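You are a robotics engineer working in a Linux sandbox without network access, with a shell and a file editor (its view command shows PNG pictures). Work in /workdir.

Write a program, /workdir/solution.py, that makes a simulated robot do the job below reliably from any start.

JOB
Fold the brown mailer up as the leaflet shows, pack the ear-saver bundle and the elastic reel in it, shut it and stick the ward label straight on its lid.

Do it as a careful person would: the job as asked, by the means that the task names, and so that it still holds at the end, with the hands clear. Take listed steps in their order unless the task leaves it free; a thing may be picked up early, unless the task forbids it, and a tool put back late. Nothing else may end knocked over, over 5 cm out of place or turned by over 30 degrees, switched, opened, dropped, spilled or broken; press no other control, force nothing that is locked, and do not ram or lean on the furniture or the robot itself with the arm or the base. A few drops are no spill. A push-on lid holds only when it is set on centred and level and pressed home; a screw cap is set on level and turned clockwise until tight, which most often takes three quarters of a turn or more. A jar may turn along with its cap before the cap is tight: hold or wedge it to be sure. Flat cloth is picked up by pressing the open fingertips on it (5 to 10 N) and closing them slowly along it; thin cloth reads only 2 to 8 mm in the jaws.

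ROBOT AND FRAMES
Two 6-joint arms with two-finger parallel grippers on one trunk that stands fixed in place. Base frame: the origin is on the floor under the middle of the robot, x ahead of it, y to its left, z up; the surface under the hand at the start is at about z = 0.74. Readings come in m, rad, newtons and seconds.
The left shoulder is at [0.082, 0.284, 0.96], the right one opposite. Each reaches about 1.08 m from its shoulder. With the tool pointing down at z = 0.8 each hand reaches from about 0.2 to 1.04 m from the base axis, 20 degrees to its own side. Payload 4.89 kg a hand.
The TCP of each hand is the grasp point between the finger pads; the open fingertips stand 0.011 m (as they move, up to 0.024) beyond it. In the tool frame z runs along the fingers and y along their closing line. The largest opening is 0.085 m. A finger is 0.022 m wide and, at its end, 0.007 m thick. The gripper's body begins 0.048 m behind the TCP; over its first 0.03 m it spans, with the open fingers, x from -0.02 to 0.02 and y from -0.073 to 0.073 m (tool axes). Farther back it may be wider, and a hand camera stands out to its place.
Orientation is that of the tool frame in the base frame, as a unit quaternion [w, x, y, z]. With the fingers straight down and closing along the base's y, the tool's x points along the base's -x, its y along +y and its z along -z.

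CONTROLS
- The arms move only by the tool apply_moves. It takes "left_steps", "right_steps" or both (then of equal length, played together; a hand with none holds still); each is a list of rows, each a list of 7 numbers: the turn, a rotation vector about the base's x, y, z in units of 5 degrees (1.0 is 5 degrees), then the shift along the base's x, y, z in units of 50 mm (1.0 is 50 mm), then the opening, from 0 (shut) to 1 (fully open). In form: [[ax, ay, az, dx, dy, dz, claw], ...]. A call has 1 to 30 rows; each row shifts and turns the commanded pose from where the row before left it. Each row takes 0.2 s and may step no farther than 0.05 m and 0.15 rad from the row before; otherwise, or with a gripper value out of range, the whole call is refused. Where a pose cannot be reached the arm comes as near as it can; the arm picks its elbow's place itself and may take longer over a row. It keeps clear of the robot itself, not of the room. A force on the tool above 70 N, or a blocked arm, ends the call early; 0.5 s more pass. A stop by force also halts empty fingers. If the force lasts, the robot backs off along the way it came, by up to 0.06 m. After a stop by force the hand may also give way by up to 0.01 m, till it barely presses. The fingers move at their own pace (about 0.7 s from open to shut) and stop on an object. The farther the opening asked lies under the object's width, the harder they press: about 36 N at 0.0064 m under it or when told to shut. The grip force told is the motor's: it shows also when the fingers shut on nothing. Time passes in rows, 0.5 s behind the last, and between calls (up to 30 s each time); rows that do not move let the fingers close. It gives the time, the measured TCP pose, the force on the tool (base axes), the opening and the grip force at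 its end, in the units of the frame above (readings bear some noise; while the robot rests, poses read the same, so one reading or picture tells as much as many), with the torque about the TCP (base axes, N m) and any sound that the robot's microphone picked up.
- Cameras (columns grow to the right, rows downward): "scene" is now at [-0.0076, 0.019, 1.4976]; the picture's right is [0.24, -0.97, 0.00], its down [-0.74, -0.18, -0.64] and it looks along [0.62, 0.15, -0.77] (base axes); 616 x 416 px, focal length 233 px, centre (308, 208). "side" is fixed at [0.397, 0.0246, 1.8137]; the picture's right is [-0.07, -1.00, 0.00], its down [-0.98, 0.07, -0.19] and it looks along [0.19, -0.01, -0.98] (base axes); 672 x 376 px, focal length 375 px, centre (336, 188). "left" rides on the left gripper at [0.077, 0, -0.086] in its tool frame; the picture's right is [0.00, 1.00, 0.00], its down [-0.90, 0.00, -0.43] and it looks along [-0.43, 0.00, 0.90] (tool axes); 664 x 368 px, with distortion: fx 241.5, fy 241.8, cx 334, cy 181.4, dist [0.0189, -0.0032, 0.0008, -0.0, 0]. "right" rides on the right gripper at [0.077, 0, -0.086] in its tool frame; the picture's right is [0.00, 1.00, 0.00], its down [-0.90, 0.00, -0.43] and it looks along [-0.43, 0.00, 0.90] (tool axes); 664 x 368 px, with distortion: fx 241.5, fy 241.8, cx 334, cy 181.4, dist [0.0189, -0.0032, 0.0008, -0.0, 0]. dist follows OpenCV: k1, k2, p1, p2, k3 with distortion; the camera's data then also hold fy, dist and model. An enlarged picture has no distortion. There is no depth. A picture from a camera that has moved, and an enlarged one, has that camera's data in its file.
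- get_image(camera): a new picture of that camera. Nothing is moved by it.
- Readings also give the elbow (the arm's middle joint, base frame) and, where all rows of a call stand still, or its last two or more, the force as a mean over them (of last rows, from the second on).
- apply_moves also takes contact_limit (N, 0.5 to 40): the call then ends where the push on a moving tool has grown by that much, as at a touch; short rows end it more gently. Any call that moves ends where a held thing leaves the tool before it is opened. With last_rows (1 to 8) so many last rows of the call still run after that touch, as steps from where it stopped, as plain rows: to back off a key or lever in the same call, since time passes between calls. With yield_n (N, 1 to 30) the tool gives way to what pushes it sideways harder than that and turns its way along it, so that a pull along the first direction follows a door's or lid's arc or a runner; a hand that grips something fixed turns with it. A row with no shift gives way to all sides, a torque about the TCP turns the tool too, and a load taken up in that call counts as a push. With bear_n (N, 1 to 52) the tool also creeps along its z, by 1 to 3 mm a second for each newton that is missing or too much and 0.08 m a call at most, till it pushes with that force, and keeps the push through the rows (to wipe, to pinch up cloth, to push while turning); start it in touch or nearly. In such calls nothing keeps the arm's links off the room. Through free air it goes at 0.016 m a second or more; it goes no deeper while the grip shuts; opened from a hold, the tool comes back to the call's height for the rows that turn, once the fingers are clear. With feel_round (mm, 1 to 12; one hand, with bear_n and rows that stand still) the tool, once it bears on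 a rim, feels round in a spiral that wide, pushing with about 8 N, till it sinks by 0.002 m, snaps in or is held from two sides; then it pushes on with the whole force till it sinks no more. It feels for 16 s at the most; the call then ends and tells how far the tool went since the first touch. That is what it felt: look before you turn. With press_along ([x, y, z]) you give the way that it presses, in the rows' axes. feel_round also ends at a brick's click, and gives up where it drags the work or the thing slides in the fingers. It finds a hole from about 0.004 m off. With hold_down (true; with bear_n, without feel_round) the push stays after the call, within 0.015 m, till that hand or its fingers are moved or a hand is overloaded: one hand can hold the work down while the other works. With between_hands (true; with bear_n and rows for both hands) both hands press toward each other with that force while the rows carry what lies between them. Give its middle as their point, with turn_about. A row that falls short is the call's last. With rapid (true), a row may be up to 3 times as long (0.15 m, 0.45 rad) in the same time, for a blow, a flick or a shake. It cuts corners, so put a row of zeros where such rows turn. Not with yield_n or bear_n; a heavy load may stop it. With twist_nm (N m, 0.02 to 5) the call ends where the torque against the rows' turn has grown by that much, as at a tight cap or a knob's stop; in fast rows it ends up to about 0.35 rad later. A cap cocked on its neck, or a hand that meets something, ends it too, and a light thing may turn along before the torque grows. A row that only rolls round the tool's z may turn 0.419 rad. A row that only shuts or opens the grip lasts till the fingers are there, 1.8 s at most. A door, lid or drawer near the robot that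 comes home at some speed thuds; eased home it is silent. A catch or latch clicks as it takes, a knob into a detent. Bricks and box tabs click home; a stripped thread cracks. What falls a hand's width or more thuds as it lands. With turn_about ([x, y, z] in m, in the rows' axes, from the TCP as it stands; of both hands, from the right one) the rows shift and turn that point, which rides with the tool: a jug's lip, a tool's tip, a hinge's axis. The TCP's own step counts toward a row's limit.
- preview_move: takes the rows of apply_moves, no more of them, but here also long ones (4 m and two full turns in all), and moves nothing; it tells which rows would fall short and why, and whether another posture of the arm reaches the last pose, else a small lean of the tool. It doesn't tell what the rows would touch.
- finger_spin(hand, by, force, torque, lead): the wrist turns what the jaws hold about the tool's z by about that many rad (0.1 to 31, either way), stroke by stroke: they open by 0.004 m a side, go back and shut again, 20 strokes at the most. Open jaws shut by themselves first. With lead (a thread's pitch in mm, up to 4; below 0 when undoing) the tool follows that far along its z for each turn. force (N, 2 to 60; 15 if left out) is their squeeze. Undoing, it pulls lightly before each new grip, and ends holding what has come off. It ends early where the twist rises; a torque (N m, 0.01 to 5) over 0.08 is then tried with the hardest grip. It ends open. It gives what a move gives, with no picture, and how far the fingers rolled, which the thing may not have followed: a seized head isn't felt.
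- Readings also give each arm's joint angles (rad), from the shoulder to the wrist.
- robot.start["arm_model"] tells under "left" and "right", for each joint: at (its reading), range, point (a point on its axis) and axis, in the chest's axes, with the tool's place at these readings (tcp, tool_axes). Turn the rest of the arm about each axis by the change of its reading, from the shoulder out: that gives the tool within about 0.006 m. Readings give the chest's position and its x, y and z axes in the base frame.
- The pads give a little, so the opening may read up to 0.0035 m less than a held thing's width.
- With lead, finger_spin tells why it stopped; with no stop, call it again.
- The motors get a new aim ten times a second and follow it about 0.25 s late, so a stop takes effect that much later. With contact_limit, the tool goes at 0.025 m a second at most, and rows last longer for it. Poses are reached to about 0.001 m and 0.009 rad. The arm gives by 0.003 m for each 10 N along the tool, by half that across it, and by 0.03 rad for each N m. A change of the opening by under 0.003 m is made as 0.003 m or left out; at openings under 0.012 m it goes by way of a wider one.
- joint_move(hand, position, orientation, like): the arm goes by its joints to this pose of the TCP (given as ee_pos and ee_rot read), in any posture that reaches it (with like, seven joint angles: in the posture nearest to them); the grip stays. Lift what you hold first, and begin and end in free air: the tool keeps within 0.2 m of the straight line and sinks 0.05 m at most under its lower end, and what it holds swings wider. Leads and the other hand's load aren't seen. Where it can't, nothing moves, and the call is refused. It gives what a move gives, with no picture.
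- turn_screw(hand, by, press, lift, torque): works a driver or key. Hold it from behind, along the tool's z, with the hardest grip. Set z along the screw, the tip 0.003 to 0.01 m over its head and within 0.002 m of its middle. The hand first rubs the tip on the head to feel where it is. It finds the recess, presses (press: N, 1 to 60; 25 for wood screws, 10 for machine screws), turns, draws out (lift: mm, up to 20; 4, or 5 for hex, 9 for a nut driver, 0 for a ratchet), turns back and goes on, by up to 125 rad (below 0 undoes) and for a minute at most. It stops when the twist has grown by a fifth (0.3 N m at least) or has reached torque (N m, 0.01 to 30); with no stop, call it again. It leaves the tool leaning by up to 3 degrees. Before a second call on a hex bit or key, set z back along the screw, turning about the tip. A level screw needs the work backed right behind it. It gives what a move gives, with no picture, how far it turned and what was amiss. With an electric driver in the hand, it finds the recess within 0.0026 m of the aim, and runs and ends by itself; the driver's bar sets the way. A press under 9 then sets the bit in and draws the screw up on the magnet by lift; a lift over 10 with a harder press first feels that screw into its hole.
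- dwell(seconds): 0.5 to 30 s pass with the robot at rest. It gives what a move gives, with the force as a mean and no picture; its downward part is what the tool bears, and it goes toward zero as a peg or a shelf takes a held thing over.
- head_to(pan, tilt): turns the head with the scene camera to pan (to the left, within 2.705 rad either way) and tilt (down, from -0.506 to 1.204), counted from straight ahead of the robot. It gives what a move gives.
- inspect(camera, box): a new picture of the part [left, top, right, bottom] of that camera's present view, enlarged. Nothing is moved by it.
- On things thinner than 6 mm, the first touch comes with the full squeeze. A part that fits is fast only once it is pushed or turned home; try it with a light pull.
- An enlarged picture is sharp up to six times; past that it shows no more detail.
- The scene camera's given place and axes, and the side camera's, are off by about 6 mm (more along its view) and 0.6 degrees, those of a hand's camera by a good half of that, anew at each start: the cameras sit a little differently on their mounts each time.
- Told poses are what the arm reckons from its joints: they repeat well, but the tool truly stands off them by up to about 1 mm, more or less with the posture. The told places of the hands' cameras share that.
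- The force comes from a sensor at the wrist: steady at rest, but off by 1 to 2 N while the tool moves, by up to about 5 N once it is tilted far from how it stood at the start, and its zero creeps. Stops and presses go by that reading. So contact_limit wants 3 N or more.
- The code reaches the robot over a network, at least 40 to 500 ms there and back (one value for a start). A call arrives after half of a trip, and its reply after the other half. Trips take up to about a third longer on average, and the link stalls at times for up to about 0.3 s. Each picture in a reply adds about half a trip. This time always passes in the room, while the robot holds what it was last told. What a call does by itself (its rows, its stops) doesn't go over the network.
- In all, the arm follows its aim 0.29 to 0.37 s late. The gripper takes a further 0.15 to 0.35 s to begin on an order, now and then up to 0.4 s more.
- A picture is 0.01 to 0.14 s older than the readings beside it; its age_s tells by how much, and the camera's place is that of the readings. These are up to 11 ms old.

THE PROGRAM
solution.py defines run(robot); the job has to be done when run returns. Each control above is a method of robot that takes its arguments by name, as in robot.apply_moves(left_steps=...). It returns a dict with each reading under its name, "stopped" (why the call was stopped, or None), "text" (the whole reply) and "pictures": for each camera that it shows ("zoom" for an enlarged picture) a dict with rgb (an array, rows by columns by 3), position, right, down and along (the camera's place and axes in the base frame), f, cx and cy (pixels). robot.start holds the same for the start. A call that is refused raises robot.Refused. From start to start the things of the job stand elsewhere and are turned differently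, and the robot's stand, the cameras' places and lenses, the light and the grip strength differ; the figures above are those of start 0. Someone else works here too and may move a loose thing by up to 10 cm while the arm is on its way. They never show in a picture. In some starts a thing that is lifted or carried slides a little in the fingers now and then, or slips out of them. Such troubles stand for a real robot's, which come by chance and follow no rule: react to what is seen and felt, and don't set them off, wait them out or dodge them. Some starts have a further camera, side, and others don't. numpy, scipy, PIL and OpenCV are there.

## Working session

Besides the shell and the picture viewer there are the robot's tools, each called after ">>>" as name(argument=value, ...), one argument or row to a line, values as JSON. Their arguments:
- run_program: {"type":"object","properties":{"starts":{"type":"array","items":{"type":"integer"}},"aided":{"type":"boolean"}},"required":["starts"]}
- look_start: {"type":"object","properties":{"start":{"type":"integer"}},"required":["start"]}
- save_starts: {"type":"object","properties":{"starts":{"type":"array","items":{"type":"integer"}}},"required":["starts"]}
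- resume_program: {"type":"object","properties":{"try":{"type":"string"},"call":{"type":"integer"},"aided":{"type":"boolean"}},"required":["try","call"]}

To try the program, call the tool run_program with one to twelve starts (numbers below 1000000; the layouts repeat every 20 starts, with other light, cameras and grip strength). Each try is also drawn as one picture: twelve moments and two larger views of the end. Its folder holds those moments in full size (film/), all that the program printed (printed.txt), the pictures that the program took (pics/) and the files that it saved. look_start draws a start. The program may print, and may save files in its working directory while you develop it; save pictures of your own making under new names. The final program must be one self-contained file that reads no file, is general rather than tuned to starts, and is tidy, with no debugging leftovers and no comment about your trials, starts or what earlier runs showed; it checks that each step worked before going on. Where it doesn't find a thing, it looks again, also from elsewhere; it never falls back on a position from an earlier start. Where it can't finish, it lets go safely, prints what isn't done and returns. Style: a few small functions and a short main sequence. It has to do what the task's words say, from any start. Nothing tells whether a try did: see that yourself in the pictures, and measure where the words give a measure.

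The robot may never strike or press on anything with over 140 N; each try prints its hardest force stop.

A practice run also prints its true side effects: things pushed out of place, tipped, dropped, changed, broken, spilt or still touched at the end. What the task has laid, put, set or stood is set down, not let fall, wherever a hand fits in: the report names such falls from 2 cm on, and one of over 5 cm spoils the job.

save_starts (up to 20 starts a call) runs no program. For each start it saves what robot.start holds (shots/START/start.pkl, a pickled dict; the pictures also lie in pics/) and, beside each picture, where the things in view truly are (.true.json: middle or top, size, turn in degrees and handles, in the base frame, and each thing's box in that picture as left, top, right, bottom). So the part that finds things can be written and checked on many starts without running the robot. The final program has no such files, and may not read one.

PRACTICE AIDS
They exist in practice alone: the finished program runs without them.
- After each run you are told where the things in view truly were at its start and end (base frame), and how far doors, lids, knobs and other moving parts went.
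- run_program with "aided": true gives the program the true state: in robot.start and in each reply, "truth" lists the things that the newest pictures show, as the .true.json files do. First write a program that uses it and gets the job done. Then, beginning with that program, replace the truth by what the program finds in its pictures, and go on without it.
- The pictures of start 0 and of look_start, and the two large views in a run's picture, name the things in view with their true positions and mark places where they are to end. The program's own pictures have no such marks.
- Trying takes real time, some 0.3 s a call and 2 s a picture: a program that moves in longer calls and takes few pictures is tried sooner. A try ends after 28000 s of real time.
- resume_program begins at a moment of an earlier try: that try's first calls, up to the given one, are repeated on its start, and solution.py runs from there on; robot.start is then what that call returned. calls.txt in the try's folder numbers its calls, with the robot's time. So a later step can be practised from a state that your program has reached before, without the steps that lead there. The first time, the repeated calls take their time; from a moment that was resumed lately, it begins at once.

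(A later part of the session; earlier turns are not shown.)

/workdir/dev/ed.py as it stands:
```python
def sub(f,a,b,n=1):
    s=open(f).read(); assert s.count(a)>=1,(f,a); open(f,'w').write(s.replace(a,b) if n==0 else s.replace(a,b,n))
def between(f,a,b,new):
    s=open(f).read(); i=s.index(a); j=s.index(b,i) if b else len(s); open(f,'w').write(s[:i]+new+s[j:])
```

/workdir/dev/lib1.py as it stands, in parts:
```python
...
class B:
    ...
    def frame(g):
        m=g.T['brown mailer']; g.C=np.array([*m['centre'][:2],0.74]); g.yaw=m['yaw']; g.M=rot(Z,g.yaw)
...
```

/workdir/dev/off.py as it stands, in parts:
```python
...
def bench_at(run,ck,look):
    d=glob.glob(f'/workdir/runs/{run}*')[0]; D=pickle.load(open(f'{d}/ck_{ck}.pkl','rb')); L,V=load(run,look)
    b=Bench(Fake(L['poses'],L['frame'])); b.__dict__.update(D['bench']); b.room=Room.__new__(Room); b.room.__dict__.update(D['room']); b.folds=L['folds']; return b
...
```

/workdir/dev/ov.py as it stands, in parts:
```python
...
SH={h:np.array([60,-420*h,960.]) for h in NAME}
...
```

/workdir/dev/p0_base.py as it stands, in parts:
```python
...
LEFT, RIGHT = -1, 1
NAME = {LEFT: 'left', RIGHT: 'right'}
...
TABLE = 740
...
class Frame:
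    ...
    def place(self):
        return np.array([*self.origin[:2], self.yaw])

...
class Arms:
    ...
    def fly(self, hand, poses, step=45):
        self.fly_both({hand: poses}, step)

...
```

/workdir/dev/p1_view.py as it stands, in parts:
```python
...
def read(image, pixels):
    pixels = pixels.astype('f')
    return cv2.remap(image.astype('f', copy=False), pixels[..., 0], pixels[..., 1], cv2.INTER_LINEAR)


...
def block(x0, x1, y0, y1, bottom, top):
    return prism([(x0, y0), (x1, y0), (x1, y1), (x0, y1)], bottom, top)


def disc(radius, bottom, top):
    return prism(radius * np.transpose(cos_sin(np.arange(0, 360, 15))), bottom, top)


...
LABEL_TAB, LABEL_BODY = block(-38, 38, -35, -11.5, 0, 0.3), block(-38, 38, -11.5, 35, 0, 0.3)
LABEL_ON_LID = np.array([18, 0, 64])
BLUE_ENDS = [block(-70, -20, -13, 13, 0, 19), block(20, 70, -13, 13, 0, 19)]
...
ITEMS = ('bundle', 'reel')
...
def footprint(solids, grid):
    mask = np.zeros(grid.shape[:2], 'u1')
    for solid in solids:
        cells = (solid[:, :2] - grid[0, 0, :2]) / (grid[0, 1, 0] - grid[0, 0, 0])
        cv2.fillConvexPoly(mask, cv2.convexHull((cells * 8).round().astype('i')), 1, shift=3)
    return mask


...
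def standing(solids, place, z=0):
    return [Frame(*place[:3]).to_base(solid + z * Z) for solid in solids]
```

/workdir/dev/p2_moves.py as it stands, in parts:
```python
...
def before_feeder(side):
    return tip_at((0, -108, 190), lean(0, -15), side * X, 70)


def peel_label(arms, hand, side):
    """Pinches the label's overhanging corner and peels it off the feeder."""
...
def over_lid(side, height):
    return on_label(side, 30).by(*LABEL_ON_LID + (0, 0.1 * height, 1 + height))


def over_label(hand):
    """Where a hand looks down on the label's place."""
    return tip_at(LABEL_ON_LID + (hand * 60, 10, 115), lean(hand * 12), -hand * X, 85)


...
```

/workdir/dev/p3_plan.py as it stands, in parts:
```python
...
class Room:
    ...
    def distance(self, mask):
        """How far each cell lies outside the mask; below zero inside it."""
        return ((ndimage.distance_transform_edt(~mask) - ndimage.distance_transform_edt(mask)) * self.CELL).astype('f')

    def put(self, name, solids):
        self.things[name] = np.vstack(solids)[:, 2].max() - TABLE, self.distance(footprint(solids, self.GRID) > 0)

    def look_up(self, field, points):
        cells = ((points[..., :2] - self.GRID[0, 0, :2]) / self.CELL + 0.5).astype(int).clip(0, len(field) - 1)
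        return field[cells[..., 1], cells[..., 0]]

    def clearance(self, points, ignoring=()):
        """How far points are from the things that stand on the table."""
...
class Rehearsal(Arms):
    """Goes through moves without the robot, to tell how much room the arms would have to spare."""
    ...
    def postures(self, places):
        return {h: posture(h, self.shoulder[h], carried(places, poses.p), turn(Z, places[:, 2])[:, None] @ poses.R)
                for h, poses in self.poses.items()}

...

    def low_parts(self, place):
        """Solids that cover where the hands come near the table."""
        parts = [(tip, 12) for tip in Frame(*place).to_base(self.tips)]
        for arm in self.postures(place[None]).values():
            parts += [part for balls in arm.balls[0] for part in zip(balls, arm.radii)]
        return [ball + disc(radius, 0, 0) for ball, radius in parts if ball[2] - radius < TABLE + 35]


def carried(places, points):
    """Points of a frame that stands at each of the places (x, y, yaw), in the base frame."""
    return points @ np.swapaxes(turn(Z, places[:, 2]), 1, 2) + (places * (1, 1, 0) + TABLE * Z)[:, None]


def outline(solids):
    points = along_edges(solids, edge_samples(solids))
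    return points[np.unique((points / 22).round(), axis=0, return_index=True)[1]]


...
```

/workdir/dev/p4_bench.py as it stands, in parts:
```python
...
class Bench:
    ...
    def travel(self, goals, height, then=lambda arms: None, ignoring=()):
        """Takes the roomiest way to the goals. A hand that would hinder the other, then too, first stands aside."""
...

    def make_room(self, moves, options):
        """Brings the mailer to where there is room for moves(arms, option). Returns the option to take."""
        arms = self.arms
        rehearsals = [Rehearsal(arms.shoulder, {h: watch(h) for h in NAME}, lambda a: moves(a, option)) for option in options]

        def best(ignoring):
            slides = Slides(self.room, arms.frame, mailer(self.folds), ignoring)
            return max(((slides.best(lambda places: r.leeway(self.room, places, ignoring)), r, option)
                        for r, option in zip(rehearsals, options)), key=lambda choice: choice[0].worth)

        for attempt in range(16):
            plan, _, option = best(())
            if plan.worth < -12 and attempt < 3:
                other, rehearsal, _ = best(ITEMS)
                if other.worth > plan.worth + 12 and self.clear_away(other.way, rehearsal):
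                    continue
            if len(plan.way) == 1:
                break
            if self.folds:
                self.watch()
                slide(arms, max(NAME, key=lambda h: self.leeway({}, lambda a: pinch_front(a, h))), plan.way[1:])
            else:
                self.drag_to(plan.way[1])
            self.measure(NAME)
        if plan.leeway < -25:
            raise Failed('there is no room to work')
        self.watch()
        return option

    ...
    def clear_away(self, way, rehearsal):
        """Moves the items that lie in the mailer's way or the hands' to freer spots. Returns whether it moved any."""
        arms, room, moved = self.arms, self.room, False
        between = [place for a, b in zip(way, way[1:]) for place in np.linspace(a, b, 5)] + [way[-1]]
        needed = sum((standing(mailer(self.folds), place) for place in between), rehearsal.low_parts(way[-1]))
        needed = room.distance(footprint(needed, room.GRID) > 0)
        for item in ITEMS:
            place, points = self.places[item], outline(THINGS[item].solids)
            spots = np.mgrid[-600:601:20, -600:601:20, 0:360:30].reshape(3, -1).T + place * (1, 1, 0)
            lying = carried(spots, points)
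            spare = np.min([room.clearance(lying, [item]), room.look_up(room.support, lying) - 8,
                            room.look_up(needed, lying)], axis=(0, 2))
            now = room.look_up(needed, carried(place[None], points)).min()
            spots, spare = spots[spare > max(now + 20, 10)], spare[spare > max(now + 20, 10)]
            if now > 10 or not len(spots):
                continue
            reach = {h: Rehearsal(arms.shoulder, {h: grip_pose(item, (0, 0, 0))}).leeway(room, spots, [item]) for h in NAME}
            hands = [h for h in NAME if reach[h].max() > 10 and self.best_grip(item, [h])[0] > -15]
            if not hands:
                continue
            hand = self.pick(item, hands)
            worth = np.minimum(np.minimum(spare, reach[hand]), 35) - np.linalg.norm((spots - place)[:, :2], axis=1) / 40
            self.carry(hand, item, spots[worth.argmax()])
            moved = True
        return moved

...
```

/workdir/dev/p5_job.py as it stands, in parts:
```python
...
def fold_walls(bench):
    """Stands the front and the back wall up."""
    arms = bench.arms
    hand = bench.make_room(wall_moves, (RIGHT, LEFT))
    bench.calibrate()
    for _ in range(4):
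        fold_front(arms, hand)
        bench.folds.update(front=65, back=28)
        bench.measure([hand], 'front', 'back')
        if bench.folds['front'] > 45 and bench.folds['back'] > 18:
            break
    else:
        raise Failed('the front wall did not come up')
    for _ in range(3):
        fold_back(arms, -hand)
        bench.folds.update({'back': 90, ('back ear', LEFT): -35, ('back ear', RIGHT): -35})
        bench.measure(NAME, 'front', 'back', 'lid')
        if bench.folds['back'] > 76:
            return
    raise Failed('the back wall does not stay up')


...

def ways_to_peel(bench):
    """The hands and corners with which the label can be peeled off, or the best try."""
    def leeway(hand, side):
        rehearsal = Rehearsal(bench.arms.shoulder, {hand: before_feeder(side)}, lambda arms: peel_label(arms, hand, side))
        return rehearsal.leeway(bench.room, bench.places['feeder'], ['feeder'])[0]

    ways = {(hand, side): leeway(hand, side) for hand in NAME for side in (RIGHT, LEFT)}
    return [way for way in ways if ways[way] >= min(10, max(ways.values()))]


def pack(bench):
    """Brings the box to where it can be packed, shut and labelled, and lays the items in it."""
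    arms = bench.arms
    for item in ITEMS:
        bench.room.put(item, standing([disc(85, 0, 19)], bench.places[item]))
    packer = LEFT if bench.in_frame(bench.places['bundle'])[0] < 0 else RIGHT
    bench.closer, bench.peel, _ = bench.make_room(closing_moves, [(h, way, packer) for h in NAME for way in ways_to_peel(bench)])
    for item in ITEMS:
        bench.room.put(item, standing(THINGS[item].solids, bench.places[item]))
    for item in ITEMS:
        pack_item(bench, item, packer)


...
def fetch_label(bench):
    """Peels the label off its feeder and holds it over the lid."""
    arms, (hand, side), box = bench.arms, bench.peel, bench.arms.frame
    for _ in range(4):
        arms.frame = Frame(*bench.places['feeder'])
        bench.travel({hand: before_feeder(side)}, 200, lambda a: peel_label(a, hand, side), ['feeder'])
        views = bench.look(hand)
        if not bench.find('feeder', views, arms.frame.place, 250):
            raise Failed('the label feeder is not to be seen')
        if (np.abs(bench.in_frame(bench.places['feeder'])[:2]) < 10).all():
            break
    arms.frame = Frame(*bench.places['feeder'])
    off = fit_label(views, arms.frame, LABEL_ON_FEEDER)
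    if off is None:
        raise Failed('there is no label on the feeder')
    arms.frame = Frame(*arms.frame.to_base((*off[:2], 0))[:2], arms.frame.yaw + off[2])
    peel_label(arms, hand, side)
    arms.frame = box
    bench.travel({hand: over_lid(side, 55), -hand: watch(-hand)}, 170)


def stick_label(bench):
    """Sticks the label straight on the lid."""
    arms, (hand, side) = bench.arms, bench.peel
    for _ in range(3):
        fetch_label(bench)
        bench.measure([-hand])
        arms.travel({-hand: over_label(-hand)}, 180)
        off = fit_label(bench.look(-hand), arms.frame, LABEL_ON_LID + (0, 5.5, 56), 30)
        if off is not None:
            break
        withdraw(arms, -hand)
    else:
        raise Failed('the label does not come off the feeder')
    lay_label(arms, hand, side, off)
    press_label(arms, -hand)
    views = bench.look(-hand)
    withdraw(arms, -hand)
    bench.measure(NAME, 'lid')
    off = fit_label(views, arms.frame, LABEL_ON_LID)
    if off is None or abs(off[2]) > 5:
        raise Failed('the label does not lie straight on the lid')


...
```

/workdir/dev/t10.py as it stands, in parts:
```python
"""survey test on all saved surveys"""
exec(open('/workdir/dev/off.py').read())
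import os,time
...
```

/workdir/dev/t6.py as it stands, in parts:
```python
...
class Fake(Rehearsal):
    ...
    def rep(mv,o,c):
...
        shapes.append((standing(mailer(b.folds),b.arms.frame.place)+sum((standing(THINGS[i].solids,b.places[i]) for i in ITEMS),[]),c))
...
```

```bash
cd /workdir/dev; cat > /tmp/v1.py <<'E'
exec(open('/workdir/dev/off.py').read())
for run,n in (('053_start61',227),('053_start62',241),('053_start63',320),('053_start65',249),('053_start68',241),('053_start71',296)):
    try: b=bench_at(run,4,n)
    except Exception as e: print(run,sorted(glob.glob(f'/workdir/runs/{run}/look*'))[-6:-4]); continue
    b.room.things={}; b.room.put('box',standing([block(-105,105,-58,58,0,66)],b.arms.frame.place)); out=[]
    for hand in NAME:
        for side in NAME:
            r=Rehearsal(SH,{hand:before_feeder(side)},lambda a:peel_label(a,hand,side)); a=r.postures(b.places['feeder'][None])[hand]
            g=(b.room.clearance(a.balls)-a.radii)[0]; out.append((hand,side,round(g.min()),int(g.min(0).argmin())))
    print(run,b.peel,out)
E
python /tmp/v1.py
```

```text
053_start61 (1, 1) [(-1, -1, -15, 11), (-1, 1, -13, 11), (1, -1, -13, 3), (1, 1, -13, 4)]
053_start62 (1, 1) [(-1, -1, -27, 11), (-1, 1, -14, 12), (1, -1, 60, 5), (1, 1, 117, 10)]
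053_start63 ['/workdir/runs/053_start63/look319.pkl', '/workdir/runs/053_start63/look323.pkl']
053_start65 ['/workdir/runs/053_start65/look250.pkl', '/workdir/runs/053_start65/look252.pkl']
053_start68 ['/workdir/runs/053_start68/look242.pkl', '/workdir/runs/053_start68/look244.pkl']
053_start71 ['/workdir/runs/053_start71/look295.pkl', '/workdir/runs/053_start71/look299.pkl']
```

```bash
cd /workdir/dev; python - <<'E'
exec(open('ed.py').read())
sub('p3_plan.py','''    def low_parts(self, place):
        """Solids that cover where the hands come near the table."""''','''    def low_parts(self, place, height=35):
        """Solids that cover where the arms come below this height."""''')
sub('p3_plan.py',"if ball[2] - radius < TABLE + 35]","if ball[2] - radius < TABLE + height]")
sub('p3_plan.py','''    def put(self, name, solids):
        self.things[name] = np.vstack(solids)[:, 2].max() - TABLE, self.distance(footprint(solids, self.GRID) > 0)
''','''    def distance_from(self, solids):
        return self.distance(footprint(solids, self.GRID) > 0)

    def put(self, name, solids):
        self.things[name] = np.vstack(solids)[:, 2].max() - TABLE, self.distance_from(solids)
''')
sub('p4_bench.py',"needed = room.distance(footprint(needed, room.GRID) > 0)","needed = room.distance_from(needed)")
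sub('p4_bench.py','''    def make_room(self, moves, options):
        """Brings the mailer to where there is room for moves(arms, option). Returns the option to take."""''','''    def make_room(self, moves, options, limit=lambda option, places: np.inf):
        """Brings the mailer to where there is room for moves(arms, option), and under a further limit. Returns
        the option to take."""''')
sub('p4_bench.py','''            return max(((slides.best(lambda places: r.leeway(self.room, places, ignoring)), r, option)
                        for r, option in zip(rehearsals, options)), key=lambda choice: choice[0].worth)
''','''            plans = [slides.best(lambda places: np.minimum(r.leeway(self.room, places, ignoring), limit(option, places)))
                     for r, option in zip(rehearsals, options)]
            return max(zip(plans, rehearsals, options), key=lambda choice: choice[0].worth)
''')
between('p5_job.py','def ways_to_peel','def pack(','''def ways_to_peel(bench):
    """The hands and corners with which the label can best be peeled off, each with the distances from the
    ground that its arm then needs."""
    room, feeder = bench.room, bench.places['feeder']
    rehearsals = {(hand, side): Rehearsal(bench.arms.shoulder, {hand: before_feeder(side)}, lambda a: peel_label(a, hand, side))
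                  for hand in NAME for side in (RIGHT, LEFT)}
    leeways = {way: rehearsal.leeway(room, feeder, ['feeder', *ITEMS])[0] for way, rehearsal in rehearsals.items()}
    return {way: room.distance_from(rehearsals[way].low_parts(feeder, 70)) for way in rehearsals
            if leeways[way] >= min(10, max(leeways.values()))}


''')
sub('p5_job.py','''    arms = bench.arms
    for item in ITEMS:
        bench.room.put(item, standing([disc(85, 0, 19)], bench.places[item]))
''','''    def clear_of_peeling(option, places):
        return bench.room.look_up(peels[option[1]], carried(places, outline([SHUT_BOX]))).min(1)

    peels = ways_to_peel(bench)
    for item in ITEMS:
        bench.room.put(item, standing([disc(85, 0, 19)], bench.places[item]))
''')
sub('p5_job.py',"bench.make_room(closing_moves, [(h, way, packer) for h in NAME for way in ways_to_peel(bench)])","bench.make_room(closing_moves, list(product(NAME, peels, [packer])), clear_of_peeling)")
sub('p1_view.py',"LABEL_ON_LID =","SHUT_BOX = block(-105, 105, -58, 58, 0, 66)\nLABEL_ON_LID =")
sub('p5_job.py','''bench.peel, bench.arms.frame
    for _ in range(4):''','''bench.peel, bench.arms.frame
    bench.room.put('box', standing([SHUT_BOX], box.place))
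    for _ in range(4):''')
sub('p5_job.py','''        arms.travel({-hand: over_label(-hand)}, 180)
''','''        arms.travel({-hand: over_label(-hand)}, 180)
        arms.fly(hand, [over_lid(side, 55)])
''')
E
cat t6.py
```

```text
import os,sys; os.makedirs('/tmp/x_start0',exist_ok=True); os.chdir('/tmp/x_start0')
for f in('p0_base','p1_view','p2_moves','p3_plan','p4_bench','p5_job'): exec(open(f'/workdir/dev/{f}.py').read())
import pickle,time,glob
sys.path.insert(0,'/workdir/dev'); import truth as TR
src=open('/workdir/dev/t2.py').read(); exec(src[src.index('from PIL'):src.index('def world')])
class Fake(Rehearsal):
    def __init__(s): s.shoulder=SH; s.frame=Frame(0,0,0); s.clicks=0; s.moments=[]; s.aims={h:s.frame.pose_to_base(tip_at((500,-h*270+MID,300),Z,-X,85)) for h in NAME}
    def measured(s,h): return s.aims[h]._replace(width=s.aims[h].width+8)
def VV(p): return '(%.0f,%.0f,%.0f)'%(p[0],p[1],wrap(p[2]))
TERMS=['sup','tip']+[h+t for h in 'LR' for t in('far','near','roll','self','room','arm')]
_o=open('/workdir/dev/ov.py').read(); exec(_o[_o.index('def load'):_o.index('def paint')].replace('def load','def load2'))
def survey_views(d): return load('044_start'+d)[0] if '_' not in d else load2(d,3)[1]+load2(d,6)[1]
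for d in sys.argv[1:]:
    V=survey_views(d); MID=(V[0].position+V[1].position)[1]/2; b=Bench(Fake()); it=iter([V[:2],V[2:]]); b.look=lambda *h:next(it); t0=time.time()
    b.survey(); out=[d,VV(b.arms.frame.place)]; b.look=lambda *h:None; shapes=[]
    def find(n,v,around,r):
        b.room.put(n,standing(THINGS[n].solids,b.places[n])); out.append(n[0]+VV(b.places[n])) if r==400 else 0; return True
    b.find=find; last=[b.arms.frame.place]
    def meas(*a):
        pass
        last[0]=b.arms.frame.place
    b.measure=meas
    _tr=b.travel
    def tr(goals,height,then=lambda a:None,ignoring=()):
        st={h:b.arms.aim(h) for h in NAME}; n=len(b.arms.moments); _tr(goals,height,then,ignoring); ms=b.arms.moments[n:]
        def replay(a):
            a.play({h:[a.frame.pose_to_base(m[h]) for m in ms] for h in NAME}); then(a)
        sp=Rehearsal(SH,st,replay,b.arms.frame).spares(b.room,b.arms.frame.place,ignoring)
        bad=','.join(t+'%.0f'%s.min() for t,s in zip(TERMS,sp) if s.size and s.min()<0)
        if bad: out.append('T<'+bad+'>')
    b.travel=tr
    _dr=drag if 'DR' not in globals() else DR; DR=_dr
    def drag(a,hold,side,tr_,goal):
        if a is b.arms:
            sp=b.rehearse({},lambda x:_dr(x,hold,side,tr_,goal)).spares(b.room,a.frame.place)
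            out.append('NABC'[HOLDS.index(hold)]+'+-'[side[0]<0]+','.join(t+'%.0f'%s.min() for t,s in zip(TERMS,sp) if s.size and s.min()<0))
        _dr(a,hold,side,tr_,goal)
    def rep(mv,o,c):
        b.watch(); r=Rehearsal(SH,{h:watch(h) for h in NAME},lambda a:mv(a,o)); sp=r.spares(b.room,b.arms.frame.place)
        out.append(VV(b.arms.frame.place)+str(o).replace(' ','')+' '+','.join(t+'%.0f'%s.min() for t,s in zip(TERMS,sp) if s.size and s.min()<15)+' |')
        shapes.append((standing(mailer(b.folds),b.arms.frame.place)+sum((standing(THINGS[i].solids,b.places[i]) for i in ITEMS),[]),c))
    try:
        rep(wall_moves,b.make_room(wall_moves,(1,-1)),(0,0,255)); b.folds={'front':70,'back':85}
        if os.environ.get('W'): raise Failed('')
        rep(side_moves,b.make_room(side_moves,(-1,1)),(255,0,255)); b.folds={'front':90,'back':90,**{(n,s):90 for n in('front ear','back ear','outer wall','wall top','inner wall') for s in NAME}}
        for item in ITEMS: b.room.put(item, standing([disc(85, 0, 19)], b.places[item]))
        rep(closing_moves,b.make_room(closing_moves,[(h,w,-1) for h in NAME for w in ways_to_peel(b)]),(0,0,0))
    except Failed as e: out.append(str(e))
    print(*out,'t%.0f'%(time.time()-t0),flush=True); np.save(f'/tmp/plan{d}.npy',draw(b.room,V,shapes))
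```

```bash
cd /workdir/dev; python - <<'E'
exec(open('ed.py').read())
sub('t6.py',"rep(closing_moves,b.make_room(closing_moves,[(h,w,-1) for h in NAME for w in ways_to_peel(b)]),(0,0,0))","""lim=lambda o,pl:b.room.look_up(pe[o[1]],carried(pl,outline([SHUT_BOX]))).min(1)
        o=b.make_room(closing_moves,list(product(NAME,pe,[-1])),lim); rep(closing_moves,o,(0,0,0)); out.append('peel%.0f'%lim(o,b.arms.frame.place[None])[0])""")
sub('t6.py',"        for item in ITEMS: b.room.put(item, standing([disc(85","        pe=ways_to_peel(b)\n        for item in ITEMS: b.room.put(item, standing([disc(85")
E
ls ../runs | grep 044 | tr '\n' ' '; A=$(ls ../runs | grep 044 | sed 's/044_start//'); export OMP_NUM_THREADS=1 OPENBLAS_NUM_THREADS=1
(python t6.py $A > /tmp/o1 2>&1 &  python t6.py 053_start60 053_start61 053_start62 053_start63 053_start64 053_start65 053_start68 053_start69 053_start71 053_start72 > /tmp/o2 2>&1; wait); cat /tmp/o1 /tmp/o2 | awk -F'|' '{split($1,a," "); print a[1], $3, $4}' | cut -c1-170
```

```text
044_start40 044_start41 044_start42 044_start43 044_start46 044_start47 044_start50 044_start51 044_start53 044_start56 
Still running in the background as job /tmp/bash_jobs.1000/1c3a36226381 (pid 9803).
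```

```bash
cat /tmp/o1 /tmp/o2 | awk -F'|' '{split($1,a," "); print a[1], $3, $4}' | cut -c1-170
```

```text
40  (559,21,-78)(-1,(1,1),-1)    peel226 t39
41  (630,-143,-60)(-1,(1,1),-1)    peel23 t34
42  (547,-23,-80)(-1,(1,1),-1)    peel114 t27
43  r(622,-121,60) (480,-135,-113)(-1,(1,1),-1)    peel317 t229
46  (386,-31,-98)(-1,(1,1),-1)    peel318 t37
47  (618,-59,-88)(-1,(1,1),-1)    peel272 t40
50  (594,-143,-77)(-1,(1,-1),-1)    peel176 t24
51  (459,-85,-107)(-1,(1,1),-1)    peel329 t62
53  (541,-111,-109)(-1,(1,-1),-1)    peel380 t75
053_start60  (557,5,-80)(-1,(1,1),-1)    peel211 t42
053_start61  (620,-131,-57)(-1,(1,1),-1)    peel23 t35
053_start62  (521,-38,-80)(-1,(1,1),-1)    peel104 t29
053_start63  (446,-76,-106)(-1,(1,1),-1)    peel328 t105
053_start64  (628,5,-82)(-1,(1,1),-1)    peel64 t19
053_start65  (608,-125,-77)(-1,(1,1),-1)    peel24 t18
053_start68  (628,-29,-89)(-1,(1,-1),-1)    peel209 t25
053_start69  (694,-69,-77)(1,(1,1),-1)    peel240 t27
053_start71  (439,-62,-103)(-1,(1,1),-1)    peel328 t59
053_start72  r(394,-243,120) (585,-150,-103)(1,(1,-1),-1)    peel409 t69
```

```bash
cd /workdir; kill -- -$(cat /tmp/bash_jobs.1000/1c3a36226381/pid) 2>/dev/null
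dev/mkd
```

```text
(no output)
```

>>> run_program(
  starts=[220,224,226,229,230,232,233,235,236,237,238,239],
  aided=true,
)

```text
start 220: the program ran to its end; ended at 36 s after 21 calls; force stops 0; side effects: none; picture: runs/057_start220/film.png
truly, at the start (base frame, m): brown mailer middle [0.655, 0.12, 0.741], turned 78.0 degrees; ear-saver bundle middle [0.432, 0.421, 0.749], turned 24.0 degrees; brown mailer inside top [0.652, 0.12, 0.743], turned 78.0 degrees; elastic reel middle [0.528, 0.384, 0.749], turned -62.0 degrees; ward label middle [0.84, -0.185, 0.815], turned -45.0 degrees; brown mailer right lid wing middle [0.509, 0.269, 0.741], turned to 0.0 degrees (shut 90.0, open 0.0); brown mailer right back ear middle [0.597, 0.26, 0.741], turned to 0.0 degrees (shut 90.0, open 0.0); brown mailer left inner wall middle [0.612, -0.08, 0.741], turned to 0.0 degrees (shut 90.0, open 0.0); brown mailer left wall top middle [0.619, -0.046, 0.741], turned to 0.0 degrees (shut 90.0, open 0.0); brown mailer left back ear middle [0.544, 0.016, 0.741], turned to 0.0 degrees (shut 90.0, open 0.0); brown mailer left outer wall middle [0.627, -0.012, 0.741], turned to -0.0 degrees (shut 90.0, open 0.0); brown mailer right inner wall middle [0.699, 0.319, 0.741], turned to 0.0 degrees (shut 90.0, open 0.0); brown mailer right wall top middle [0.692, 0.285, 0.741], turned to 0.0 degrees (shut 90.0, open 0.0); brown mailer left lid wing middle [0.46, 0.044, 0.741], turned to 0.0 degrees (shut 90.0, open 0.0); brown mailer right outer wall middle [0.684, 0.251, 0.741], turned to -0.0 degrees (shut 90.0, open 0.0); brown mailer left front ear middle [0.714, -0.021, 0.741], turned to -0.0 degrees (shut 90.0, open 0.0)
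truly, at the end (base frame, m): brown mailer middle [0.655, 0.12, 0.741], turned 78.0 degrees; ear-saver bundle middle [0.432, 0.421, 0.749], turned 24.0 degrees; brown mailer inside top [0.652, 0.12, 0.743], turned 78.0 degrees; elastic reel middle [0.528, 0.384, 0.749], turned -62.0 degrees; ward label middle [0.84, -0.185, 0.815], turned -45.0 degrees
truly, parts that move: brown mailer right lid wing turns from 90 (shut) to 0 (open) degrees: 0 at the start, 0 to 0 on the way, 0 at the end; brown mailer right back ear turns from 90 (shut) to 0 (open) degrees: 0 at the start, 0 to 0 on the way, 0 at the end; brown mailer left inner wall turns from 90 (shut) to 0 (open) degrees: 0 at the start, 0 to 0 on the way, 0 at the end; brown mailer left wall top turns from 90 (shut) to 0 (open) degrees: 0 at the start, 0 to 0 on the way, 0 at the end; brown mailer left back ear turns from 90 (shut) to 0 (open) degrees: 0 at the start, 0 to 0 on the way, 0 at the end; brown mailer left outer wall turns from 90 (shut) to 0 (open) degrees: -0 at the start, -0 to -0 on the way, -0 at the end; brown mailer right inner wall turns from 90 (shut) to 0 (open) degrees: 0 at the start, 0 to 0 on the way, 0 at the end; brown mailer right wall top turns from 90 (shut) to 0 (open) degrees: 0 at the start, 0 to 0 on the way, 0 at the end

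start 224: the program ran to its end; ended at 273 s after 122 calls; force stops 0; side effects: none; picture: runs/057_start224/film.png
truly, at the start (base frame, m): brown mailer middle [0.655, 0.111, 0.741], turned -67.0 degrees; ear-saver bundle middle [0.416, 0.267, 0.749], turned -156.0 degrees; brown mailer inside top [0.659, 0.113, 0.743], turned -67.0 degrees; elastic reel middle [0.516, 0.423, 0.749], turned -49.0 degrees; ward label middle [0.894, -0.134, 0.815], turned -76.0 degrees; brown mailer right inner wall middle [0.733, -0.077, 0.741], turned to 0.0 degrees (shut 90.0, open 0.0); brown mailer right front ear middle [0.623, -0.038, 0.741], turned to -0.0 degrees (shut 90.0, open 0.0); brown mailer right wall top middle [0.72, -0.046, 0.741], turned to 0.0 degrees (shut 90.0, open 0.0); brown mailer right outer wall middle [0.707, -0.014, 0.741], turned to -0.0 degrees (shut 90.0, open 0.0); brown mailer right back ear middle [0.783, 0.029, 0.741], turned to 0.0 degrees (shut 90.0, open 0.0); leaflet middle [0.937, 0.394, 0.873], turned -45.0 degrees; brown mailer front wall middle [0.574, 0.077, 0.741], turned to 0.0 degrees (shut 90.0, open 0.0); brown mailer left back ear middle [0.687, 0.26, 0.741], turned to 0.0 degrees (shut 90.0, open 0.0); brown mailer left lid wing middle [0.772, 0.285, 0.741], turned to 0.0 degrees (shut 90.0, open 0.0); brown mailer left inner wall middle [0.577, 0.3, 0.741], turned to 0.0 degrees (shut 90.0, open 0.0); brown mailer left wall top middle [0.59, 0.268, 0.741], turned to 0.0 degrees (shut 90.0, open 0.0)
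truly, at the end (base frame, m): brown mailer middle [0.58, 0.085, 0.756], turned -99.0 degrees; ear-saver bundle middle [0.416, 0.267, 0.749], turned -156.0 degrees; brown mailer inside top [0.584, 0.084, 0.757], turned -99.0 degrees; elastic reel middle [0.516, 0.423, 0.749], turned -49.0 degrees; ward label middle [0.894, -0.134, 0.815], turned -76.0 degrees; brown mailer front wall middle [0.526, 0.093, 0.802], turned to 75.2 degrees (shut 90.0, open 0.0); brown mailer right front ear middle [0.505, -0.03, 0.801], turned to -1.0 degrees (shut 90.0, open 0.0); brown mailer left front ear middle [0.545, 0.217, 0.801], turned to -1.0 degrees (shut 90.0, open 0.0); brown mailer right outer wall middle [0.558, -0.049, 0.756], turned to 0.2 degrees (shut 90.0, open 0.0); brown mailer right wall top middle [0.553, -0.083, 0.756], turned to -0.2 degrees (shut 90.0, open 0.0); brown mailer back wall middle [0.665, 0.071, 0.742], turned to 14.6 degrees (shut 90.0, open 0.0); brown mailer right back ear middle [0.643, -0.052, 0.742], turned to 0.3 degrees (shut 90.0, open 0.0); brown mailer left inner wall middle [0.612, 0.286, 0.757], turned to 0.3 degrees (shut 90.0, open 0.0); brown mailer left wall top middle [0.607, 0.253, 0.756], turned to 0.4 degrees (shut 90.0, open 0.0); brown mailer right inner wall middle [0.547, -0.117, 0.756], turned to -0.4 degrees (shut 90.0, open 0.0); brown mailer left outer wall middle [0.601, 0.218, 0.756], turned to 0.0 degrees (shut 90.0, open 0.0)
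truly, parts that move: brown mailer right inner wall turns from 90 (shut) to 0 (open) degrees: 0 at the start, -0.5 to 0 on the way, -0.4 at the end; brown mailer right front ear turns from 90 (shut) to 0 (open) degrees: -0 at the start, -3.4 to -0 on the way, -1 at the end; brown mailer right wall top turns from 90 (shut) to 0 (open) degrees: 0 at the start, -0.2 to 0 on the way, -0.2 at the end; brown mailer right outer wall turns from 90 (shut) to 0 (open) degrees: -0 at the start, -0 to 1.3 on the way, 0.2 at the end; brown mailer right back ear turns from 90 (shut) to 0 (open) degrees: 0 at the start, -0.1 to 0.3 on the way, 0.3 at the end; brown mailer front wall turns from 90 (shut) to 0 (open) degrees: 0 at the start, -0.1 to 136.7 on the way, 75.2 at the end; brown mailer left back ear turns from 90 (shut) to 0 (open) degrees: 0 at the start, 0 to 0.1 on the way, 0.1 at the end; brown mailer left lid wing turns from 90 (shut) to 0 (open) degrees: 0 at the start, 0 to 0.4 on the way, 0.3 at the end

start 226: the program ran to its end; ended at 422 s after 187 calls; force stops 0; side effects: none; picture: runs/057_start226/film.png
truly, at the start (base frame, m): brown mailer middle [0.487, -0.344, 0.741], turned -83.0 degrees; ear-saver bundle middle [0.702, -0.015, 0.749], turned -1.0 degrees; brown mailer inside top [0.491, -0.343, 0.743], turned -83.0 degrees; elastic reel middle [0.577, -0.093, 0.749], turned 73.0 degrees; ward label middle [0.564, -0.657, 0.815], turned -111.0 degrees; brown mailer right front ear middle [0.416, -0.478, 0.741], turned to -0.0 degrees (shut 90.0, open 0.0); brown mailer right outer wall middle [0.503, -0.478, 0.741], turned to -0.0 degrees (shut 90.0, open 0.0); brown mailer right wall top middle [0.508, -0.512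, 0.741], turned to 0.0 degrees (shut 90.0, open 0.0); brown mailer left inner wall middle [0.463, -0.141, 0.741], turned to 0.0 degrees (shut 90.0, open 0.0); brown mailer right inner wall middle [0.512, -0.546, 0.741], turned to 0.0 degrees (shut 90.0, open 0.0); brown mailer front wall middle [0.4, -0.354, 0.741], turned to 0.0 degrees (shut 90.0, open 0.0); brown mailer left wall top middle [0.467, -0.175, 0.741], turned to 0.0 degrees (shut 90.0, open 0.0); brown mailer right back ear middle [0.588, -0.457, 0.741], turned to 0.0 degrees (shut 90.0, open 0.0); brown mailer left outer wall middle [0.471, -0.21, 0.741], turned to -0.0 degrees (shut 90.0, open 0.0); brown mailer left back ear middle [0.558, -0.209, 0.741], turned to 0.0 degrees (shut 90.0, open 0.0); brown mailer back wall middle [0.575, -0.333, 0.741], turned to -0.0 degrees (shut 90.0, open 0.0)
truly, at the end (base frame, m): brown mailer middle [0.429, -0.289, 0.741], turned -81.0 degrees; ear-saver bundle middle [0.702, -0.015, 0.749], turned -1.0 degrees; brown mailer inside top [0.433, -0.288, 0.743], turned -81.0 degrees; elastic reel middle [0.585, -0.094, 0.749], turned 73.0 degrees; ward label middle [0.564, -0.657, 0.815], turned -111.0 degrees; brown mailer tuck flap middle [0.489, -0.279, 0.942], turned to -0.0 degrees (shut 90.0, open 0.0); brown mailer left lid wing middle [0.469, -0.165, 0.86], turned to 0.1 degrees (shut 90.0, open 0.0); brown mailer right lid wing middle [0.506, -0.393, 0.86], turned to 0.5 degrees (shut 90.0, open 0.0); brown mailer lid middle [0.487, -0.279, 0.859], turned to 0.1 degrees (shut 90.0, open 0.0); brown mailer right inner wall middle [0.448, -0.403, 0.813], turned to 62.4 degrees (shut 90.0, open 0.0); brown mailer left wall top middle [0.412, -0.19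, 0.805], turned to 89.3 degrees (shut 90.0, open 0.0); brown mailer left inner wall middle [0.413, -0.194, 0.774], turned to 90.0 degrees (shut 90.0, open 0.0); brown mailer left outer wall middle [0.412, -0.186, 0.773], turned to 89.5 degrees (shut 90.0, open 0.0); brown mailer left back ear middle [0.444, -0.185, 0.772], turned to 89.5 degrees (shut 90.0, open 0.0); brown mailer left front ear middle [0.381, -0.195, 0.772], turned to 89.5 degrees (shut 90.0, open 0.0); brown mailer right back ear middle [0.477, -0.384, 0.772], turned to 85.5 degrees (shut 90.0, open 0.0)
truly, parts that move: brown mailer right front ear turns from 90 (shut) to 0 (open) degrees: -0 at the start, -0.3 to 160.6 on the way, 86.3 at the end; brown mailer right outer wall turns from 90 (shut) to 0 (open) degrees: -0 at the start, -0 to 90.4 on the way, 52.5 at the end; brown mailer right wall top turns from 90 (shut) to 0 (open) degrees: 0 at the start, 0 to 95 on the way, 35.8 at the end; brown mailer left inner wall turns from 90 (shut) to 0 (open) degrees: 0 at the start, 0 to 108.4 on the way, 90 at the end; brown mailer right inner wall turns from 90 (shut) to 0 (open) degrees: 0 at the start, 0 to 112.2 on the way, 62.4 at the end; brown mailer front wall turns from 90 (shut) to 0 (open) degrees: 0 at the start, 0 to 133.9 on the way, 89.4 at the end; brown mailer left wall top turns from 90 (shut) to 0 (open) degrees: 0 at the start, -1 to 90.5 on the way, 89.3 at the end; brown mailer right back ear turns from 90 (shut) to 0 (open) degrees: 0 at the start, -63 to 155.4 on the way, 85.5 at the end

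start 229: the program ran to its end; ended at 633 s after 277 calls; force stops 0; side effects: none; picture: runs/057_start229/film.png
truly, at the start (base frame, m): brown mailer middle [0.737, 0.006, 0.741], turned -57.0 degrees; ear-saver bundle middle [0.705, 0.285, 0.749], turned 14.0 degrees; brown mailer inside top [0.74, 0.008, 0.743], turned -57.0 degrees; elastic reel middle [0.579, 0.334, 0.749], turned -4.0 degrees; ward label middle [0.976, -0.242, 0.815], turned -31.0 degrees; brown mailer left inner wall middle [0.625, 0.177, 0.741], turned to 0.0 degrees (shut 90.0, open 0.0); brown mailer left back ear middle [0.741, 0.158, 0.741], turned to 0.0 degrees (shut 90.0, open 0.0); brown mailer left lid wing middle [0.82, 0.198, 0.741], turned to 0.0 degrees (shut 90.0, open 0.0); brown mailer left wall top middle [0.644, 0.148, 0.741], turned to 0.0 degrees (shut 90.0, open 0.0); brown mailer right front ear middle [0.733, -0.146, 0.741], turned to -0.0 degrees (shut 90.0, open 0.0); brown mailer left outer wall middle [0.663, 0.119, 0.741], turned to -0.0 degrees (shut 90.0, open 0.0); small stock carton middle [0.806, 0.58, 0.785], turned -45.0 degrees; brown mailer right wall top middle [0.83, -0.136, 0.741], turned to 0.0 degrees (shut 90.0, open 0.0); brown mailer right inner wall middle [0.849, -0.165, 0.741], turned to 0.0 degrees (shut 90.0, open 0.0); brown mailer right outer wall middle [0.811, -0.107, 0.741], turned to -0.0 degrees (shut 90.0, open 0.0); brown mailer front wall middle [0.664, -0.042, 0.741], turned to 0.0 degrees (shut 90.0, open 0.0)
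truly, at the end (base frame, m): ward label middle [0.682, -0.083, 0.804], turned -75.0 degrees; brown mailer left wall top middle [0.654, 0.034, 0.805], turned to 90.1 degrees (shut 90.0, open 0.0); brown mailer right wall top middle [0.708, -0.159, 0.805], turned to 82.0 degrees (shut 90.0, open 0.0); brown mailer left outer wall middle [0.653, 0.037, 0.773], turned to 89.6 degrees (shut 90.0, open 0.0); brown mailer right outer wall middle [0.709, -0.162, 0.773], turned to 89.6 degrees (shut 90.0, open 0.0); brown mailer left lid wing middle [0.659, 0.021, 0.78], turned to 103.2 degrees (shut 90.0, open 0.0); brown mailer left inner wall middle [0.655, 0.031, 0.774], turned to 89.2 degrees (shut 90.0, open 0.0); brown mailer right inner wall middle [0.707, -0.155, 0.774], turned to 97.3 degrees (shut 90.0, open 0.0); brown mailer right lid wing middle [0.706, -0.145, 0.78], turned to 103.2 degrees (shut 90.0, open 0.0); brown mailer lid middle [0.682, -0.062, 0.802], turned to 91.5 degrees (shut 90.0, open 0.0); brown mailer front wall middle [0.626, -0.078, 0.773], turned to 89.4 degrees (shut 90.0, open 0.0); brown mailer back wall middle [0.735, -0.047, 0.773], turned to 90.9 degrees (shut 90.0, open 0.0); label feeder middle [1.0, -0.202, 0.777], turned -32.0 degrees
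truly, parts that move: brown mailer left inner wall turns from 90 (shut) to 0 (open) degrees: 0 at the start, 0 to 100.7 on the way, 89.2 at the end; brown mailer left back ear turns from 90 (shut) to 0 (open) degrees: 0 at the start, -63 to 152 on the way, 89.5 at the end; brown mailer left lid wing turns from 90 (shut) to 0 (open) degrees: 0 at the start, 0 to 172 on the way, 103.2 at the end; brown mailer left wall top turns from 90 (shut) to 0 (open) degrees: 0 at the start, -0.9 to 92.1 on the way, 90.1 at the end; brown mailer right front ear turns from 90 (shut) to 0 (open) degrees: -0 at the start, -0.3 to 165.5 on the way, 89.5 at the end; brown mailer left outer wall turns from 90 (shut) to 0 (open) degrees: -0 at the start, -0 to 90.4 on the way, 89.6 at the end; brown mailer right wall top turns from 90 (shut) to 0 (open) degrees: 0 at the start, 0 to 94.8 on the way, 82 at the end; brown mailer right inner wall turns from 90 (shut) to 0 (open) degrees: 0 at the start, 0 to 108.5 on the way, 97.3 at the end

start 230: the program ran to its end; ended at 439 s after 241 calls; force stops 0; side effects: sp savers was dropped, not set down; ear-saver bundle was let fall 9 cm into its place; picture: runs/057_start230/film.png
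truly, at the start (base frame, m): brown mailer middle [0.573, -0.02, 0.741], turned -17.0 degrees; ear-saver bundle middle [0.369, 0.138, 0.749], turned 25.0 degrees; brown mailer inside top [0.574, -0.017, 0.743], turned -17.0 degrees; elastic reel middle [0.434, 0.276, 0.749], turned 69.0 degrees; ward label middle [0.901, -0.295, 0.815], turned -30.0 degrees; brown mailer left lid wing middle [0.514, 0.181, 0.741], turned to 0.0 degrees (shut 90.0, open 0.0); brown mailer front wall middle [0.547, -0.104, 0.741], turned to 0.0 degrees (shut 90.0, open 0.0); brown mailer right front ear middle [0.667, -0.14, 0.741], turned to -0.0 degrees (shut 90.0, open 0.0); brown mailer left back ear middle [0.479, 0.099, 0.741], turned to 0.0 degrees (shut 90.0, open 0.0); brown mailer tuck flap middle [0.649, 0.226, 0.741], turned to -0.0 degrees (shut 90.0, open 0.0); brown mailer lid middle [0.624, 0.146, 0.741], turned to -0.0 degrees (shut 90.0, open 0.0); brown mailer back wall middle [0.599, 0.064, 0.741], turned to -0.0 degrees (shut 90.0, open 0.0); brown mailer left front ear middle [0.428, -0.067, 0.741], turned to -0.0 degrees (shut 90.0, open 0.0); brown mailer right outer wall middle [0.702, -0.06, 0.741], turned to -0.0 degrees (shut 90.0, open 0.0); brown mailer left outer wall middle [0.444, 0.019, 0.741], turned to -0.0 degrees (shut 90.0, open 0.0); brown mailer left wall top middle [0.411, 0.029, 0.741], turned to 0.0 degrees (shut 90.0, open 0.0)
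truly, at the end (base frame, m): brown mailer middle [0.604, -0.131, 0.741], turned -77.0 degrees; ear-saver bundle middle [0.371, 0.161, 0.754], turned 12.0 degrees; brown mailer inside top [0.608, -0.13, 0.743], turned -77.0 degrees; elastic reel middle [0.434, 0.276, 0.749], turned 69.0 degrees; ward label middle [0.901, -0.295, 0.815], turned -30.0 degrees; brown mailer tuck flap middle [0.661, -0.117, 0.942], turned to -0.0 degrees (shut 90.0, open 0.0)
truly, parts that move: brown mailer left lid wing turns from 90 (shut) to 0 (open) degrees: 0 at the start, 0 to 0.7 on the way, 0.6 at the end; brown mailer front wall turns from 90 (shut) to 0 (open) degrees: 0 at the start, 0 to 134.4 on the way, 89.6 at the end; brown mailer right front ear turns from 90 (shut) to 0 (open) degrees: -0 at the start, -0.4 to 164 on the way, 89.5 at the end; brown mailer left back ear turns from 90 (shut) to 0 (open) degrees: 0 at the start, -60.1 to 152.1 on the way, 89.5 at the end; brown mailer tuck flap turns from 90 (shut) to 0 (open) degrees: -0 at the start, -0 to -0 on the way, -0 at the end; brown mailer lid turns from 90 (shut) to 0 (open) degrees: -0 at the start, -0.4 to 1.3 on the way, 0.3 at the end; brown mailer back wall turns from 90 (shut) to 0 (open) degrees: -0 at the start, -0.1 to 156.5 on the way, 89.2 at the end; brown mailer left front ear turns from 90 (shut) to 0 (open) degrees: -0 at the start, -0.4 to 159.2 on the way, 89.5 at the end

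start 232: the program ran to its end; ended at 439 s after 175 calls; force stops 1, the hardest at 70 N; side effects: none; picture: runs/057_start232/film.png
truly, at the start (base frame, m): brown mailer middle [0.424, -0.432, 0.741], turned -103.0 degrees; ear-saver bundle middle [0.333, -0.112, 0.749], turned 51.0 degrees; brown mailer inside top [0.428, -0.433, 0.743], turned -103.0 degrees; elastic reel middle [0.635, -0.163, 0.749], turned -76.0 degrees; ward label middle [0.466, -0.745, 0.815], turned -76.0 degrees; brown mailer right outer wall middle [0.393, -0.564, 0.741], turned to -0.0 degrees (shut 90.0, open 0.0); brown mailer right wall top middle [0.386, -0.598, 0.741], turned to 0.0 degrees (shut 90.0, open 0.0); brown mailer right back ear middle [0.48, -0.573, 0.741], turned to 0.0 degrees (shut 90.0, open 0.0); brown mailer right inner wall middle [0.378, -0.631, 0.741], turned to 0.0 degrees (shut 90.0, open 0.0); brown mailer right front ear middle [0.311, -0.534, 0.741], turned to -0.0 degrees (shut 90.0, open 0.0); brown mailer back wall middle [0.51, -0.452, 0.741], turned to -0.0 degrees (shut 90.0, open 0.0); brown mailer front wall middle [0.338, -0.412, 0.741], turned to 0.0 degrees (shut 90.0, open 0.0); label feeder middle [0.512, -0.734, 0.777], turned -76.0 degrees; brown mailer right lid wing middle [0.568, -0.584, 0.741], turned to 0.0 degrees (shut 90.0, open 0.0); brown mailer left inner wall middle [0.47, -0.233, 0.741], turned to 0.0 degrees (shut 90.0, open 0.0); brown mailer lid middle [0.594, -0.472, 0.741], turned to -0.0 degrees (shut 90.0, open 0.0)
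truly, at the end (base frame, m): brown mailer middle [0.517, -0.227, 0.741], turned -97.0 degrees; ear-saver bundle middle [0.333, -0.112, 0.749], turned 51.0 degrees; brown mailer inside top [0.521, -0.227, 0.743], turned -97.0 degrees; elastic reel middle [0.635, -0.163, 0.749], turned -76.0 degrees; ward label middle [0.466, -0.745, 0.815], turned -76.0 degrees; brown mailer tuck flap middle [0.573, -0.234, 0.942], turned to -0.9 degrees (shut 90.0, open 0.0); brown mailer left lid wing middle [0.588, -0.119, 0.86], turned to -1.5 degrees (shut 90.0, open 0.0); brown mailer lid middle [0.573, -0.234, 0.859], turned to 1.3 degrees (shut 90.0, open 0.0); brown mailer right lid wing middle [0.559, -0.348, 0.86], turned to 0.6 degrees (shut 90.0, open 0.0); brown mailer left wall top middle [0.53, -0.127, 0.804], turned to 92.0 degrees (shut 90.0, open 0.0); brown mailer back wall middle [0.574, -0.234, 0.773], turned to 89.5 degrees (shut 90.0, open 0.0); brown mailer left inner wall middle [0.529, -0.131, 0.773], turned to 87.4 degrees (shut 90.0, open 0.0); brown mailer right wall top middle [0.505, -0.326, 0.804], turned to 93.6 degrees (shut 90.0, open 0.0); brown mailer left outer wall middle [0.53, -0.124, 0.773], turned to 89.6 degrees (shut 90.0, open 0.0); brown mailer right outer wall middle [0.504, -0.329, 0.773], turned to 89.6 degrees (shut 90.0, open 0.0); brown mailer right inner wall middle [0.505, -0.322, 0.773], turned to 85.7 degrees (shut 90.0, open 0.0)
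truly, parts that move: brown mailer right outer wall turns from 90 (shut) to 0 (open) degrees: -0 at the start, -0 to 90.4 on the way, 89.6 at the end; brown mailer right wall top turns from 90 (shut) to 0 (open) degrees: 0 at the start, 0 to 94.7 on the way, 93.6 at the end; brown mailer right back ear turns from 90 (shut) to 0 (open) degrees: 0 at the start, -63.2 to 153.4 on the way, 89.5 at the end; brown mailer right inner wall turns from 90 (shut) to 0 (open) degrees: 0 at the start, 0 to 108.2 on the way, 85.7 at the end; brown mailer right front ear turns from 90 (shut) to 0 (open) degrees: -0 at the start, -0.6 to 161.4 on the way, 89.5 at the end; brown mailer back wall turns from 90 (shut) to 0 (open) degrees: -0 at the start, -0.1 to 157.2 on the way, 89.5 at the end; brown mailer front wall turns from 90 (shut) to 0 (open) degrees: 0 at the start, 0 to 134.3 on the way, 89.6 at the end; brown mailer right lid wing turns from 90 (shut) to 0 (open) degrees: 0 at the start, 0 to 0.7 on the way, 0.6 at the end

start 233: the program ran to its end; ended at 382 s after 161 calls; force stops 0; side effects: none; picture: runs/057_start233/film.png
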